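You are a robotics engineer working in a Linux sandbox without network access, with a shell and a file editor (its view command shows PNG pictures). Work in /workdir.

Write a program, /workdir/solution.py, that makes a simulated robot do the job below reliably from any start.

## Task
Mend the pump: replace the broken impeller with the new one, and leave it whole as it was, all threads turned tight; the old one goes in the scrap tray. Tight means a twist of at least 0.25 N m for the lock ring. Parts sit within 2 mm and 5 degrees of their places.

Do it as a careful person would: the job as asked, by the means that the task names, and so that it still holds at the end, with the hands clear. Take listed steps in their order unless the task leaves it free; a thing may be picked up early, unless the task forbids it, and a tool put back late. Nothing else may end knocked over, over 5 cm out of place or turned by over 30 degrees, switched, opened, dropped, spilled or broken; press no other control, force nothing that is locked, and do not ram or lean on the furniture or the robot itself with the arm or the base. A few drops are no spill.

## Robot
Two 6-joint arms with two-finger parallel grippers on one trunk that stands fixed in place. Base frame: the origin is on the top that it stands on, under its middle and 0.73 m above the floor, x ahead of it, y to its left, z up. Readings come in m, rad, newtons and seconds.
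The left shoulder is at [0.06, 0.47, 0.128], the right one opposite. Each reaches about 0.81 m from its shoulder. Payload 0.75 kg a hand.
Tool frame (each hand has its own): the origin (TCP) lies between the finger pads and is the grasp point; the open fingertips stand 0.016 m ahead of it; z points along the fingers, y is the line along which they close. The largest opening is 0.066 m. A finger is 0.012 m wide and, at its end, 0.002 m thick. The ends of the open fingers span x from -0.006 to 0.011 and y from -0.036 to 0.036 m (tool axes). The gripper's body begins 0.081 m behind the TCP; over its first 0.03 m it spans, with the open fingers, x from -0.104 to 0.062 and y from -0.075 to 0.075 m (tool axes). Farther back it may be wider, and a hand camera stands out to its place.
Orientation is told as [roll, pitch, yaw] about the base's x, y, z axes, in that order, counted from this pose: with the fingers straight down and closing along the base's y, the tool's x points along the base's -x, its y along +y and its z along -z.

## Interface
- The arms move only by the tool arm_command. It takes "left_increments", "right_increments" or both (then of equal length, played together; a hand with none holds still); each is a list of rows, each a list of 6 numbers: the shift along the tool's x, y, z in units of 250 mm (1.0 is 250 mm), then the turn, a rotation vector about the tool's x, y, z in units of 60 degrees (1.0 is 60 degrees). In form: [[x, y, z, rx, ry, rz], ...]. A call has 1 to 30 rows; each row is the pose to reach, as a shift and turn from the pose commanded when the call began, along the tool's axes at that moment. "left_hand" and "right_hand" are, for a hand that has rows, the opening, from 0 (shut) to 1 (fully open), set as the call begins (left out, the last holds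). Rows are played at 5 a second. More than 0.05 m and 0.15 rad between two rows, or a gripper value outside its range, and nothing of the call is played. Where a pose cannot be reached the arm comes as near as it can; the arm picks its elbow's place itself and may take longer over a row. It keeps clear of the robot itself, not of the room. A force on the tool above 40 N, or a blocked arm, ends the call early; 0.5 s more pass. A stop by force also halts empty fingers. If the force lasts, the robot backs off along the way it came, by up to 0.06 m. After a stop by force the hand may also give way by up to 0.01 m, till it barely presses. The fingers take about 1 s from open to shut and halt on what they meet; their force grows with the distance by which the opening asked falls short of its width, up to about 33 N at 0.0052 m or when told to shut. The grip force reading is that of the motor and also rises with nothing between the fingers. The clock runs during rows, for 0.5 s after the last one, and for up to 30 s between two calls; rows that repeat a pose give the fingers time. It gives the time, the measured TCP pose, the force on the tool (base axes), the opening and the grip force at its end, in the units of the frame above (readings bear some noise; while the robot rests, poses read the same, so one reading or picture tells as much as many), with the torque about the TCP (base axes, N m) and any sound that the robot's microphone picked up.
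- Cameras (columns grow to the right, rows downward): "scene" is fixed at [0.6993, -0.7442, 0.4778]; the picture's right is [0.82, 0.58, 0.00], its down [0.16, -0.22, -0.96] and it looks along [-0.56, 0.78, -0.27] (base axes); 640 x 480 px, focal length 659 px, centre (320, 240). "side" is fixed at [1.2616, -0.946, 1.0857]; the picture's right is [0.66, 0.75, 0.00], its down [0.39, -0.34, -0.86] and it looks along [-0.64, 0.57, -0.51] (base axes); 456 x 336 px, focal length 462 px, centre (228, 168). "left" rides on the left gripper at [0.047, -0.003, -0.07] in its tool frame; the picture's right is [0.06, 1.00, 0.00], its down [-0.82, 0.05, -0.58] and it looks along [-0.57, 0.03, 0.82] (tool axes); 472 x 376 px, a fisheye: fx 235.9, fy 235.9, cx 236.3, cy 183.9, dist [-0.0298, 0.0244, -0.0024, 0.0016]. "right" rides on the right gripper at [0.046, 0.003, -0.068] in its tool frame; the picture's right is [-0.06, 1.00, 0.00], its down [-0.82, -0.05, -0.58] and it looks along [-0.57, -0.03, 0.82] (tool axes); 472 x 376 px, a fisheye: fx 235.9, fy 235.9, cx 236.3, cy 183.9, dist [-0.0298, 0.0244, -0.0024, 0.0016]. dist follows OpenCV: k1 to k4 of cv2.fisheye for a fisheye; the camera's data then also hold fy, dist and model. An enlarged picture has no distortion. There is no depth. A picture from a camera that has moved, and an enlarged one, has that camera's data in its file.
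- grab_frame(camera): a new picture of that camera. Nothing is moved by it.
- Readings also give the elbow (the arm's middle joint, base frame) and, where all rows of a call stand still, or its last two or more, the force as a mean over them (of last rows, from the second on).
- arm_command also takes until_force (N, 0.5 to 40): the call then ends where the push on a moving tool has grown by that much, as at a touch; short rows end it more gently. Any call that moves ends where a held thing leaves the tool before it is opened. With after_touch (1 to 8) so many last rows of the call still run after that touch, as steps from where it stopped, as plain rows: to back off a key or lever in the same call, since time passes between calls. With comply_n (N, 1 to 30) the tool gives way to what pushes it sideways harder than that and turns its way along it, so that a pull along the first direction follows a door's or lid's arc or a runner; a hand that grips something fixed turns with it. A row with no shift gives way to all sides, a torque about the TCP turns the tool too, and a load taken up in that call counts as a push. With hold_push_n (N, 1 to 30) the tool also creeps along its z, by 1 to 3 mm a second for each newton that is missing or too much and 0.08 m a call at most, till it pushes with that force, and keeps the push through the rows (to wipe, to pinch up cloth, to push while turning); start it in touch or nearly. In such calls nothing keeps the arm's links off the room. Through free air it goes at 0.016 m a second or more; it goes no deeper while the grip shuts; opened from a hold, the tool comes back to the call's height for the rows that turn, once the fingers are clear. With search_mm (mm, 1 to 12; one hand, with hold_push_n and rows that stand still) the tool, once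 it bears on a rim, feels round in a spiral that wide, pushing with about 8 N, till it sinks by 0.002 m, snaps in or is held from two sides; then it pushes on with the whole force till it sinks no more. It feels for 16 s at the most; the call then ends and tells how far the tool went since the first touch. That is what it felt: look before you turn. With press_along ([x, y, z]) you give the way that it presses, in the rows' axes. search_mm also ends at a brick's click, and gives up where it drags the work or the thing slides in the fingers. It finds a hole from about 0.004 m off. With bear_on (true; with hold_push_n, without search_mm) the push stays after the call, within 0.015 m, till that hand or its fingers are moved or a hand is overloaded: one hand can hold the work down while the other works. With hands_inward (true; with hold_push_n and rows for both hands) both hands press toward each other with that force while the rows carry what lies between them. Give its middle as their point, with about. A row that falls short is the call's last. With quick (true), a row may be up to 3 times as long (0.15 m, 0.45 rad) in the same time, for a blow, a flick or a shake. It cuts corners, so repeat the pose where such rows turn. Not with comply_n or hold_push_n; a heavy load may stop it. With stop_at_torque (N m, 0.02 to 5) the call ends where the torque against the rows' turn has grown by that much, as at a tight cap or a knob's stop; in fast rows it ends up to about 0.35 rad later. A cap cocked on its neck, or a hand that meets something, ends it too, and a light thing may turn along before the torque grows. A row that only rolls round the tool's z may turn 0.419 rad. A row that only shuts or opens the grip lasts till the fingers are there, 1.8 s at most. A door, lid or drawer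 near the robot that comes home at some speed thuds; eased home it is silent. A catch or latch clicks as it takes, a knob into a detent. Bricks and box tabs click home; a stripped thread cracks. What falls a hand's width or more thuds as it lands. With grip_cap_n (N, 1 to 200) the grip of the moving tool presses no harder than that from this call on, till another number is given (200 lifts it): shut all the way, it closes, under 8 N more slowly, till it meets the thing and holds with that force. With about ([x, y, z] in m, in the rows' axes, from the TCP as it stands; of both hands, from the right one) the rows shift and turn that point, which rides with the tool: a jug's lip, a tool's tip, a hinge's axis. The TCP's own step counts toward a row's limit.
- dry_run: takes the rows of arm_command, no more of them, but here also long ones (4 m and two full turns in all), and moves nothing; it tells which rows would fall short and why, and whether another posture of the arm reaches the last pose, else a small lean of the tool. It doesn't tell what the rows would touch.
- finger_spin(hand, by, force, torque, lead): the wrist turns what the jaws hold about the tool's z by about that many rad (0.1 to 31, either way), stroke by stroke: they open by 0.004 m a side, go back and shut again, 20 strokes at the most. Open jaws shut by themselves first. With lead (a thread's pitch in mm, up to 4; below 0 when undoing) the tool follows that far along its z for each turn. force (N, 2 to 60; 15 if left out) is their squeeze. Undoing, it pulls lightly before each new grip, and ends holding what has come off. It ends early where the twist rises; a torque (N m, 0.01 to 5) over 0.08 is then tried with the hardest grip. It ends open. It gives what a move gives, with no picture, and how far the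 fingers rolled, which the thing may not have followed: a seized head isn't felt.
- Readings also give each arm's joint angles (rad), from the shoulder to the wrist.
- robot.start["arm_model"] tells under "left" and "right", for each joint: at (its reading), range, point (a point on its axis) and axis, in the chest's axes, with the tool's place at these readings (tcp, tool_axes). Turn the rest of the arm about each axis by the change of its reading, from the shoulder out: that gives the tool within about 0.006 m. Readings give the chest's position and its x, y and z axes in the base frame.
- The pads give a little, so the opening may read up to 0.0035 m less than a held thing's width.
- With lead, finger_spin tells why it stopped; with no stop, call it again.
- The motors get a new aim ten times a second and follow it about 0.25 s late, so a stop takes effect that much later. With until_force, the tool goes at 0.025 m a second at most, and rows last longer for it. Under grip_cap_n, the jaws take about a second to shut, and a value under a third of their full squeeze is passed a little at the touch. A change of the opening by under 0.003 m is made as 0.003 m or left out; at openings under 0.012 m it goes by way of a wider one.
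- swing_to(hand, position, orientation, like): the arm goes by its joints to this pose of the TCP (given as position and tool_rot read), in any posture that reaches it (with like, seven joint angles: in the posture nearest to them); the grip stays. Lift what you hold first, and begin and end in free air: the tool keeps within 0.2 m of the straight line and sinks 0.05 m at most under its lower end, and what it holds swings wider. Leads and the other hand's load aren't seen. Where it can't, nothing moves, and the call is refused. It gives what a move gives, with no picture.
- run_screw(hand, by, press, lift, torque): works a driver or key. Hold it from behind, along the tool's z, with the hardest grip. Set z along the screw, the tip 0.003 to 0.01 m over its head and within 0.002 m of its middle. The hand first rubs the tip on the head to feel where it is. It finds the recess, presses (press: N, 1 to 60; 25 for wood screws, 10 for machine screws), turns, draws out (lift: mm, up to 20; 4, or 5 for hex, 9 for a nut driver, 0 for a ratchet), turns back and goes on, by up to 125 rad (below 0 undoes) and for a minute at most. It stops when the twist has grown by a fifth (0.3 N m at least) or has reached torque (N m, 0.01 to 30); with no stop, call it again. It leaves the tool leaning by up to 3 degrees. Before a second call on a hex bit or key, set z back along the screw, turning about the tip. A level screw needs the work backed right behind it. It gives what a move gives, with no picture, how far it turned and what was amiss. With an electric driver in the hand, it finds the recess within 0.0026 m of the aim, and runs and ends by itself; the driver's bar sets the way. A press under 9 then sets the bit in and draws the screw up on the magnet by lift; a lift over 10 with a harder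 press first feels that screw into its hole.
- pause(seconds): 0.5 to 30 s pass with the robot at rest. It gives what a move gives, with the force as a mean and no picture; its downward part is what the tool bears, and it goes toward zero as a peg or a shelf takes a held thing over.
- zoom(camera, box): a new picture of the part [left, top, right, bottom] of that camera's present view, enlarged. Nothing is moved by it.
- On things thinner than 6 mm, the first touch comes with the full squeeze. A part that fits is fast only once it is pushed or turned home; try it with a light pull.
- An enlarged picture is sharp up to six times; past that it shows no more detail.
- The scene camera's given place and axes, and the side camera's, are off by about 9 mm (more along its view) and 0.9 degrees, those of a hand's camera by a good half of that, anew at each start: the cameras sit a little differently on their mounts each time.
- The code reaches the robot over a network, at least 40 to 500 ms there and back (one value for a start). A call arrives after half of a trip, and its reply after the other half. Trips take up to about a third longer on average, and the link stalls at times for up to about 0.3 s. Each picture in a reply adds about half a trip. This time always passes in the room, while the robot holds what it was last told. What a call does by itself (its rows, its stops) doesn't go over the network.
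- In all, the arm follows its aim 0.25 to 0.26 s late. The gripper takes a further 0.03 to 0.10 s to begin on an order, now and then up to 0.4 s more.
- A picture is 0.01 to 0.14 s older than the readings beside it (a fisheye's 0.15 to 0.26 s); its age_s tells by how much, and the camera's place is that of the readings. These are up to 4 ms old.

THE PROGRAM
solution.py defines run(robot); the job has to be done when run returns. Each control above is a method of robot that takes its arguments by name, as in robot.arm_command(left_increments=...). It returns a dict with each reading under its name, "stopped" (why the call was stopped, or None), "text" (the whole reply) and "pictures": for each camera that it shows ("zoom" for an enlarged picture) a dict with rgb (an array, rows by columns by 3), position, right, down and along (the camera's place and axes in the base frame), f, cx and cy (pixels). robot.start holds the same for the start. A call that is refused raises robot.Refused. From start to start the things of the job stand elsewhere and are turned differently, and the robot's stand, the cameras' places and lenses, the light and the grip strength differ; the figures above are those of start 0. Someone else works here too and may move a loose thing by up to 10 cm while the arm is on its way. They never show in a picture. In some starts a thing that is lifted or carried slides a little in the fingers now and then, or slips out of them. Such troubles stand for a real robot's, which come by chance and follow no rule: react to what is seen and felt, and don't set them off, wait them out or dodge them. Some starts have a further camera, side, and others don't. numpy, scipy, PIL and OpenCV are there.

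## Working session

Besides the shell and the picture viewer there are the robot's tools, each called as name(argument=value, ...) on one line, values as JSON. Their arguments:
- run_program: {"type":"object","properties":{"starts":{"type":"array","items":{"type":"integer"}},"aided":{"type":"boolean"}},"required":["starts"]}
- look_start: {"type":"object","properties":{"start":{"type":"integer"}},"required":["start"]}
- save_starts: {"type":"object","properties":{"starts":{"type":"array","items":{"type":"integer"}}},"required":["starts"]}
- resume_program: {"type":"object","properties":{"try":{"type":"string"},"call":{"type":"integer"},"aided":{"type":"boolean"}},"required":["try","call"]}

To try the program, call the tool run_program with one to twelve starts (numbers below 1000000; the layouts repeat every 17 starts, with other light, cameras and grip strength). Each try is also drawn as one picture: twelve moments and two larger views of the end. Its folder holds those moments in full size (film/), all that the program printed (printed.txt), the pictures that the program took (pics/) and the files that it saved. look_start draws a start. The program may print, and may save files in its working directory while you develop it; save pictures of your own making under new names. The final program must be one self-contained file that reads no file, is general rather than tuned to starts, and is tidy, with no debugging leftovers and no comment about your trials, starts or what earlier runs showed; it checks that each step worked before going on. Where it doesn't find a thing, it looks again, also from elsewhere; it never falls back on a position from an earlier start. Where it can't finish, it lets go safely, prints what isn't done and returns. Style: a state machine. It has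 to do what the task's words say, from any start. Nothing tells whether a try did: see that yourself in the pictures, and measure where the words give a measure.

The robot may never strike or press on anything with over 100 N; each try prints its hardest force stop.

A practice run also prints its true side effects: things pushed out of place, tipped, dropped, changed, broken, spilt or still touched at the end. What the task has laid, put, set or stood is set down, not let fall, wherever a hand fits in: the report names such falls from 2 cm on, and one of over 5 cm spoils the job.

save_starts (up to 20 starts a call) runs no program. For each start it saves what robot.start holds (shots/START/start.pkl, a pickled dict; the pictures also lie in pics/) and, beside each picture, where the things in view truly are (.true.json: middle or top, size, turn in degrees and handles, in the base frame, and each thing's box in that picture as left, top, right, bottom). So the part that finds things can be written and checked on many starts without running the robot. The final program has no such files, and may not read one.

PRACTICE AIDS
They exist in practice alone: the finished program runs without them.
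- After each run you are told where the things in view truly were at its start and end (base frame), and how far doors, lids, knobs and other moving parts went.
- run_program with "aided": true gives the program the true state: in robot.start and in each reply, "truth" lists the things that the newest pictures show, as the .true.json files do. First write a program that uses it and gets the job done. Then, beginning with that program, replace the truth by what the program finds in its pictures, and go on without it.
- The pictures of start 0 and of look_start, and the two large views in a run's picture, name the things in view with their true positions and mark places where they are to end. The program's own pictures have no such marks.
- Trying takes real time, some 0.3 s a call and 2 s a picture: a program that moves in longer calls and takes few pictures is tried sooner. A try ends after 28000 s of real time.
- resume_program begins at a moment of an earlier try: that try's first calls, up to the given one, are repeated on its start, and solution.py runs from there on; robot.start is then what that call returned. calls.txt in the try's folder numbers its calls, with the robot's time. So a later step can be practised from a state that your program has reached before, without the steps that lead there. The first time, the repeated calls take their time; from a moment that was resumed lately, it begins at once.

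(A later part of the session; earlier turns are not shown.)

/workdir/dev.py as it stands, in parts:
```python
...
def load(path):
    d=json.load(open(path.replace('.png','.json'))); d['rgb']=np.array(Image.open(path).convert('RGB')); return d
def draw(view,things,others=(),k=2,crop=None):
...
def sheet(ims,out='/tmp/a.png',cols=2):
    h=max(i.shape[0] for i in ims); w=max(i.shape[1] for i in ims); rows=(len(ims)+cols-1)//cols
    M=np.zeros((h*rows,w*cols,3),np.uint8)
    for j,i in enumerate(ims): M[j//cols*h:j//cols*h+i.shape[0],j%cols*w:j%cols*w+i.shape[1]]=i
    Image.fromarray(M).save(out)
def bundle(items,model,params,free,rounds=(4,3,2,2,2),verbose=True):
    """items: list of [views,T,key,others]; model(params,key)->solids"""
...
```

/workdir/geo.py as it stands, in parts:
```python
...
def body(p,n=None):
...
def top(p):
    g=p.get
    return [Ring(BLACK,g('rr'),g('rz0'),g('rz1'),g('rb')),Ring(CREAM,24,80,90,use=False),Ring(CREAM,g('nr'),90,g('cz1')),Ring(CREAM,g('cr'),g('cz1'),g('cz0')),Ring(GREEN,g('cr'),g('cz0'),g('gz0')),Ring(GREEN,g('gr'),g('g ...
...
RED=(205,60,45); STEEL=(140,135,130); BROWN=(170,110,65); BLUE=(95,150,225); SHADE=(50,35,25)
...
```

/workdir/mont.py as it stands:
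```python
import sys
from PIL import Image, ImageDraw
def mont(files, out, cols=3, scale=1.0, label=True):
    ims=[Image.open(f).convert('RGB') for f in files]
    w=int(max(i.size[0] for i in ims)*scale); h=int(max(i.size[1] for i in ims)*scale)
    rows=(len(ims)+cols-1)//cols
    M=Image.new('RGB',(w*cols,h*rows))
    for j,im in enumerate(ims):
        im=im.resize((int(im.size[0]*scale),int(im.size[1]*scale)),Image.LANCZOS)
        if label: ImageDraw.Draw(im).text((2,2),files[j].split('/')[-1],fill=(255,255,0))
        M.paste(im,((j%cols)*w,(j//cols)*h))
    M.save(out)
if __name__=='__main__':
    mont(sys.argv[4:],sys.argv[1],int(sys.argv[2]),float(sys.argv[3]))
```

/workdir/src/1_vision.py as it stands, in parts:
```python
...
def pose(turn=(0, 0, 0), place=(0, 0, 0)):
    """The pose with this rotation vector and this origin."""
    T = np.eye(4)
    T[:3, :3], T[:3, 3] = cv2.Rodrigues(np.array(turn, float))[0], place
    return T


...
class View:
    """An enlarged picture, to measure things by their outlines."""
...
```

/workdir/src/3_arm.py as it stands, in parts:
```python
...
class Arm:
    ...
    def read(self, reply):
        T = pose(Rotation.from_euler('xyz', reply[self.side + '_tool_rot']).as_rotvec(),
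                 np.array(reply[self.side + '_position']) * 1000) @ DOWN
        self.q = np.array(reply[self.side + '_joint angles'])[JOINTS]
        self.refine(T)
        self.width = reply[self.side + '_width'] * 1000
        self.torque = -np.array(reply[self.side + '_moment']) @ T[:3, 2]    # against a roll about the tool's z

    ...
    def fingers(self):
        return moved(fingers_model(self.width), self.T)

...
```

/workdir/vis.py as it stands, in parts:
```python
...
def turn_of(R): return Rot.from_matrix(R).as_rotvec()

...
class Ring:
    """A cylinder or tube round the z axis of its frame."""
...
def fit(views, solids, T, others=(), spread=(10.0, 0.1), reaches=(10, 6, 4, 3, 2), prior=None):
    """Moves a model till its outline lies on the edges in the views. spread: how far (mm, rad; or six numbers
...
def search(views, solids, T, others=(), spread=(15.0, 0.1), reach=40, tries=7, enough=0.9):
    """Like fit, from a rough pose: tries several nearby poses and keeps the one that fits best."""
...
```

View /tmp/a.png

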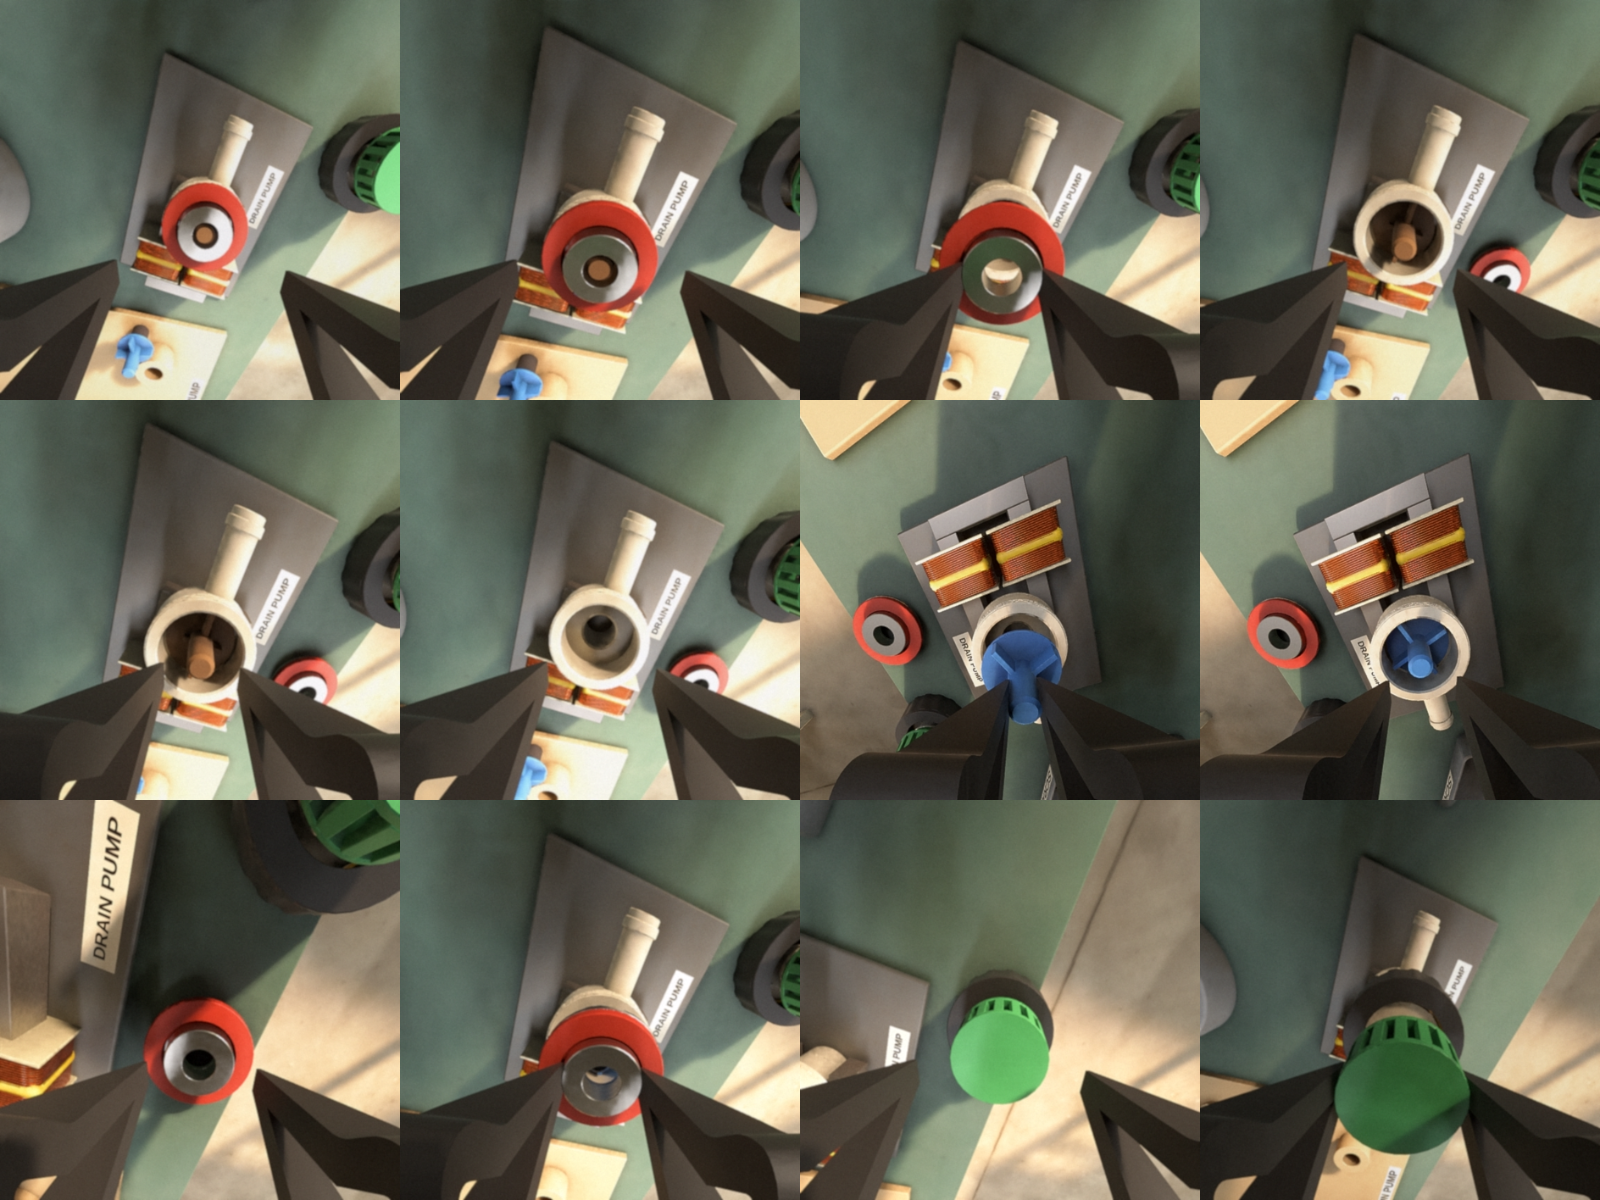

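```bash
cd /workdir && cat > a5.py <<'E'
from dev import *; from geo import *; import pickle,glob
HOL=(150,135,110)
def bodym(p):
    g=p.get; return body(p)[:-3]+body(p)[-2:]+[Ring(CREAM,g('br'),g('bz0'),g('zt'),g('bore')),Ring(HOL,g('bore')-.05,50,g('zt')-.3,g('bore')-.3,use=False),Ring(HOL,g('bore')-.1,47.5,g('fl'),use=False)]
def pl(p,z=70):
    g=p.get; return [Ring(STEEL,19,z,z+5,use=False),Ring(STEEL,25,z+5,z+8),Ring(RED,g('ro'),z+8,z+g('st'),15.6),Ring((190,62,48),g('rbo'),z+8,z+g('bt')-.3,g('rh')+.3,use=False),Ring(STEEL,g('rbo'),z+g('bt')-.3,z+g('bt'),g('rh')),Ring(SHADE,g('rh')+.2,z+8,z+g('bt')-.35,use=False)]
def imp(p,c):
    g=p.get; return [Ring(np.array(c)*.4,g('rd'),51.5,53),Ring(c,g('rs'),53,g('it'))]
def model(p,key):
    if key=='empty': return bodym(p)+[Ring(SHADE,p['well'],p['fl'],p['fl']+.1)]
    if key=='old': return bodym(p)+imp(p,BROWN)
    if key=='new': return bodym(p)+imp(p,BLUE)
    if key=='plate': return bodym(p)+pl(p)
    if key=='pl': return pl(p,0)
p={**G,**dict(zt=75,bore=20.3,fl=50,well=10,ro=25,st=14,rbo=15.5,bt=20,rh=7.3,rd=18,rs=5.9,it=87)}
items=[]
for r,ii,key,t in ((13,(7,8),'plate',(189,46,0)),(14,(0,1,2),'plate',(189,46,0)),(14,(10,11),'old',(189,46,0)),(17,(0,1),'old',(189,46,0)),(17,(11,12,13),'empty',(189,46,0)),(18,(13,),'new',(189,48,0)),(19,(9,),'plate',(189,46,0)),(19,(0,1,2),'pl',(283,20,0))):
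    L=pickle.load(open(f'runs/0{r}_start0/log.pkl','rb'))
    for i in ii:
        l=L[i]; v=View(l['pic'],l['T']); o=[(fingers(F,l['w']),l['tool'])]
        T,sh=search([v],model(p,key),pose(t=t),o,spread=(6,0.03),reach=30,tries=4,enough=.8); print(r,i,key,round(sh,2),end='; ')
        items.append([[v],T,key,o])
p=bundle(items,model,p,['zt','bore','br','fl','well','ro','st','rbo','bt','rh','rs','it','sy','by','bz0','sz'])
sheet([cv2.resize(draw(i[0][0],[(model(p,i[2]),i[1])],i[3],k=2)[0:800,150:850],None,fx=.7,fy=.7) for i in [items[k] for k in (0,3,5,9,12,15)]],'/tmp/a.png',3)
E
python3 a5.py
```

```text
13 7 plate 0.65; 13 8 plate 0.59; 14 0 plate 0.58; 14 1 plate 0.57; 14 2 plate 0.53; 14 10 old 0.62; 14 11 old 0.46; 17 0 old 0.57; 17 1 old 0.55; 17 11 empty 0.61; 17 12 empty 0.53; 17 13 empty 0.61; 18 13 new 0.75; 19 9 plate 0.65; 19 0 pl 0.79; 19 1 pl 0.87; 19 2 pl 0.8; zt=73.91(0.35) bore=20.05(0.09) br=26.02(0.10) fl=50.20(0.45) well=9.48(0.07) ro=25.72(0.18) st=9.61(0.54) rbo=15.86(0.09) bt=17.52(0.46) rh=7.38(0.07) rs=6.14(0.07) it=84.96(0.47) sy=61.82(0.86) by=57.05(0.24) bz0=51.29(0.91) sz=59.80(0.55)
```

View /tmp/a.png

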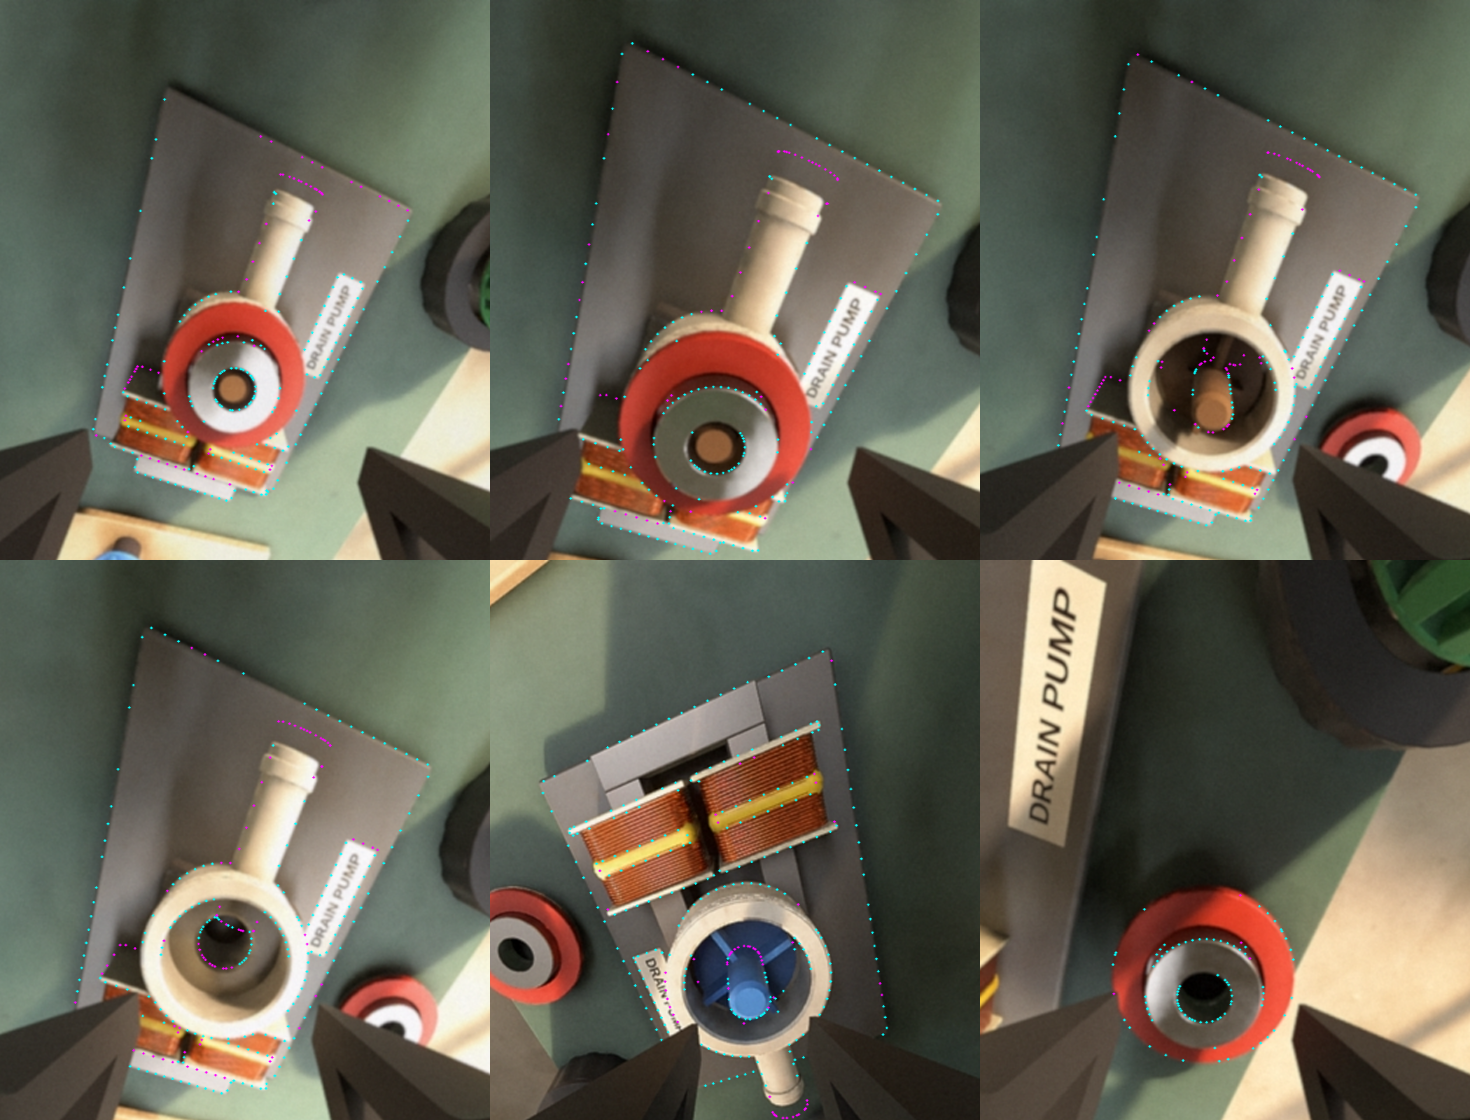

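```bash
cd /workdir && python3 - <<'E'
import glob,json
for r in (13,14,17,19):
    out=[]
    for f in sorted(glob.glob(f'runs/0{r}_start0/pics/*zoom.json')):
        d=json.load(open(f))
        if d['position'][0]>0.6: out.append((f.split('/')[-1][:3],round(d['f'])))
    print(r,out)
E
grep -h "seal\|plate" runs/019_start0/printed.txt | head -8
```

```text
13 [('130', 3222), ('131', 6881), ('133', 6881), ('138', 4097), ('141', 4097), ('144', 4097), ('148', 4097), ('151', 4097), ('156', 4097)]
14 [('195', 6881), ('198', 6881), ('201', 4851), ('205', 4851), ('208', 4851), ('211', 4851), ('214', 4796), ('218', 5755), ('220', 5755), ('222', 5755), ('224', 5755), ('229', 5755), ('240', 6881)]
17 [('241', 6881), ('256', 6881), ('259', 4851), ('262', 4851), ('266', 4851), ('269', 4851), ('272', 4796), ('276', 4869), ('279', 4869), ('281', 4869), ('286', 4869)]
19 [('401', 6594), ('404', 4490), ('414', 5410), ('423', 5410), ('426', 5410), ('429', 5410), ('432', 5410), ('434', 5410), ('460', 3956), ('465', 4396), ('469', 4396), ('472', 4396), ('475', 4396), ('478', 4396), ('481', 4396), ('483', 4396)]
     wear plate [0.271, 0.026, 0.095] [0.05, 0.05, 0.02] 97.0 3 [0.083, 0.107]
     wear plate [0.187, 0.052, 0.108] [0.05, 0.05, 0.02] 97.0 1 [0.098, 0.119]
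     wear plate [0.187, 0.05, 0.101] [0.05, 0.05, 0.02] 97.0 1 [0.09, 0.111]
     wear plate [0.188, 0.049, 0.092] [0.05, 0.05, 0.02] 98.0 1 [0.082, 0.103]
     wear plate [0.186, 0.05, 0.084] [0.05, 0.05, 0.02] 97.0 1 [0.074, 0.095]
     wear plate [0.186, 0.05, 0.081] [0.05, 0.05, 0.02] 98.0 1 [0.071, 0.091]
     wear plate [0.186, 0.05, 0.08] [0.05, 0.05, 0.02] 98.0 0 [0.07, 0.09]
     sealing ring [0.186, 0.049, 0.081] [0.05, 0.05, 0.006] 100.0 0 [0.078, 0.084]
```

```bash
cd /workdir && python3 mont.py /tmp/a.png 3 0.8 runs/014_start0/pics/{195,211,229}_zoom.png runs/019_start0/pics/{401,434,460}_zoom.png
```

```text
(no output)
```

View /tmp/a.png

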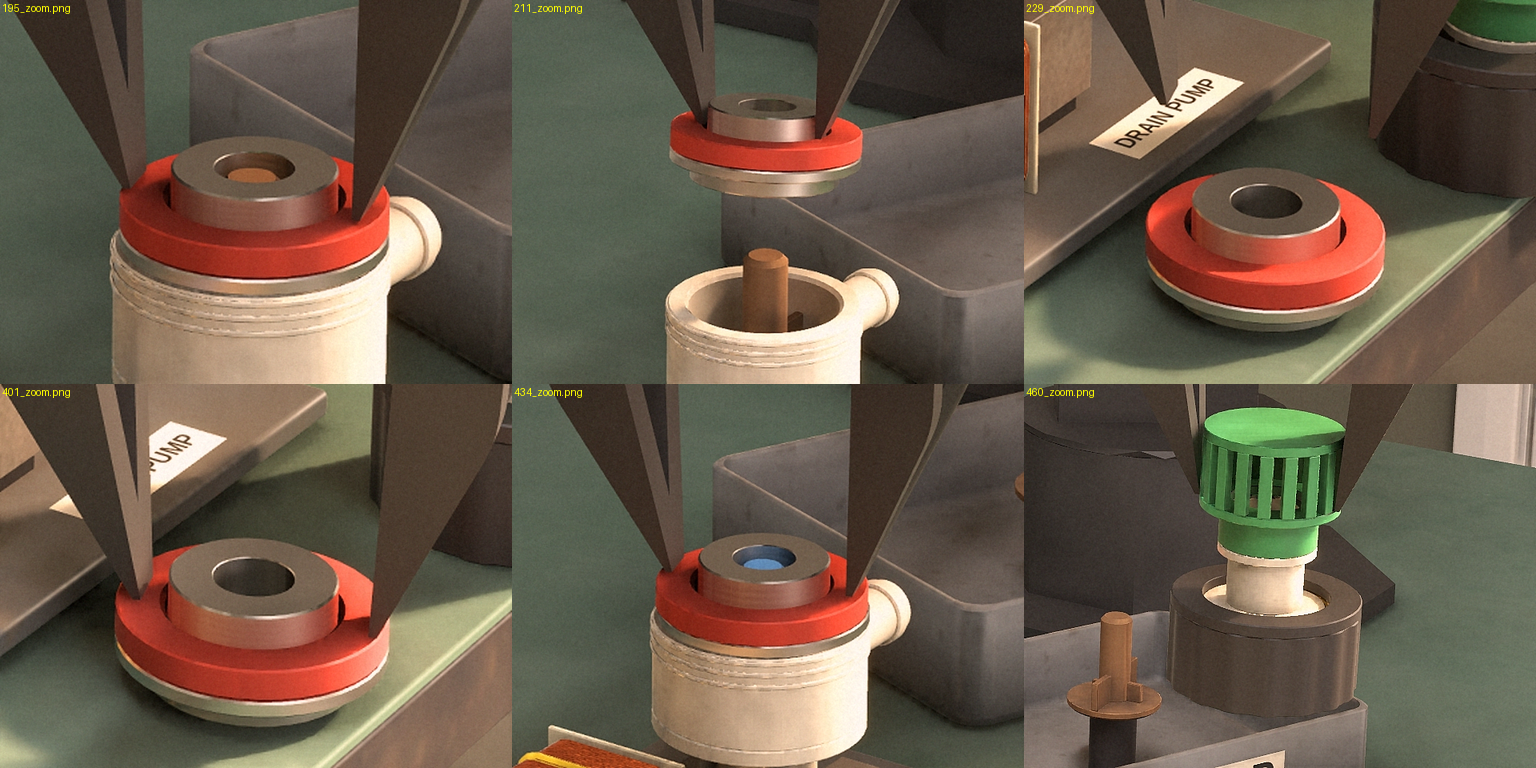

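```bash
cd /workdir && cat > a6.py <<'E'
exec(open('a5.py').read().split("p={**G")[0])
from kin import *
def model(p,key,m=model):
    if key=='whole': return bodym(p)+top(p)
    return m(p,key)
p={**G,**dict(zt=75,bore=20.3,fl=50,well=9.8,ro=25,st=14,rbo=15.5,bt=20,rh=7.3,rd=18,rs=5.9,it=87.3,by=52,sy=57)}
items=[]
for r,ii,key,t in ((13,(7,8),'plate',(189,46,0)),(14,(0,1,2),'plate',(189,46,0)),(14,(10,11),'old',(189,46,0)),(17,(0,1),'old',(189,46,0)),(17,(11,12,13),'empty',(189,46,0)),(18,(13,),'new',(189,48,0)),(19,(9,),'plate',(189,46,0))):
    L=pickle.load(open(f'runs/0{r}_start0/log.pkl','rb'))
    for i in ii:
        l=L[i]; v=View(l['pic'],l['T']); o=[(fingers(F,l['w']),l['tool'])]
        T,sh=search([v],model(p,key),pose(t=t),o,spread=(6,0.03),reach=30,tries=4,enough=.8); print(round(sh,2),end='; ')
        items.append([[v],T,key,o])
out=pickle.load(open('/tmp/a1.pkl','rb'))
for k in (1,3,12,15):
    D=pickle.load(open(f'runs/023_start{k}/log.pkl','rb'))['log']
    for arm in ('left','right'):
        for l,m in zip([l for l in D if l['arm']==arm and l['tag']=='pump'],out[k,arm]):
            if m['sh']>0.66: items.append([[View(l['pic'],m['tool']@m['cam'])],m['P'],'whole',[(fingers(F,l['w']),l['tool'])]])
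print(len(items))
p=bundle(items,model,p,'bore br fl well ro rbo rh sy by sr br2 bz0 sz h fx fxi fy0 fy1 fz cz tw yx yy yz lx0 lx1 ly0 ly1 rr rz0 rb gr gz0 cr nr'.split())
print([round(fit(i[0],model(p,i[2]),i[1],i[3],reaches=(2,))[1],2) for i in items])
print(np.round([np.degrees(turn_of(i[1][:3,:3])) for i in items[:14]],1).tolist(),np.round([i[1][2,3] for i in items[:14]],1))
sheet([cv2.resize(draw(i[0][0],[(model(p,i[2]),i[1])],i[3],k=2)[0:900,100:900],None,fx=.62,fy=.62) for i in [items[k] for k in (3,12,16,20,30,40)]],'/tmp/a.png',3)
E
time python3 a6.py
```

```text
0.69; 0.64; 0.61; 0.61; 0.57; 0.62; 0.47; 0.61; 0.57; 0.64; 0.59; 0.61; 0.76; 0.72; 66
bore=20.05(0.10) br=25.77(0.06) fl=51.18(0.42) well=9.44(0.07) ro=24.44(0.14) rbo=15.81(0.10) rh=7.33(0.08) sy=57.58(0.09) by=50.55(0.30) sr=7.16(0.05) br2=7.22(0.06) bz0=48.37(0.26) sz=57.38(0.28) h=6.04(0.24) fx=39.85(0.07) fxi=1.22(0.08) fy0=-57.47(0.08) fy1=-29.29(0.06) fz=47.32(0.14) cz=45.97(0.18) tw=2.13(0.04) yx=26.43(0.16) yy=-72.43(0.15) yz=37.47(0.34) lx0=36.79(0.06) lx1=50.12(0.06) ly0=-3.33(0.15) ly1=43.12(0.10) rr=29.98(0.05) rz0=67.73(0.24) rb=19.73(0.06) gr=22.04(0.05) gz0=126.85(0.18) cr=15.12(0.12) nr=12.25(0.30)
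[0.74, 0.7, 0.7, 0.66, 0.59, 0.67, 0.43, 0.65, 0.61, 0.69, 0.58, 0.68, 0.79, 0.77, 0.69, 0.79, 0.83, 0.83, 0.77, 0.82, 0.78, 0.81, 0.77, 0.85, 0.85, 0.85, 0.81, 0.71, 0.76, 0.75, 0.81, 0.76, 0.8, 0.78, 0.8, 0.81, 0.83, 0.86, 0.87, 0.82, 0.71, 0.78, 0.79, 0.84, 0.77, 0.81, 0.74, 0.8, 0.8, 0.85, 0.85, 0.85, 0.81, 0.79, 0.8, 0.83, 0.78, 0.85, 0.79, 0.76, 0.68, 0.81, 0.87, 0.83, 0.86, 0.83]
[[-0.2, -1.8, -1.5], [-0.3, -1.9, -1.3], [-0.2, -1.8, -1.7], [-0.1, -1.7, -1.7], [-0.3, -1.6, -1.7], [0.3, -1.7, -1.6], [0.6, -1.7, -1.7], [0.4, -1.7, -1.8], [0.4, -1.7, -2.0], [0.3, -1.7, -1.7], [0.4, -1.9, -1.9], [0.3, -1.8, -1.7], [-0.3, 0.2, 0.9], [0.2, -1.5, -1.6]] [-3.  -2.2 -2.8 -2.1 -2.1 -1.9 -1.2 -2.8 -2.3 -2.3 -2.5 -2.6  0.1 -2.1]
real	2m58.167s
user	2m53.711s
sys	0m1.048s
```

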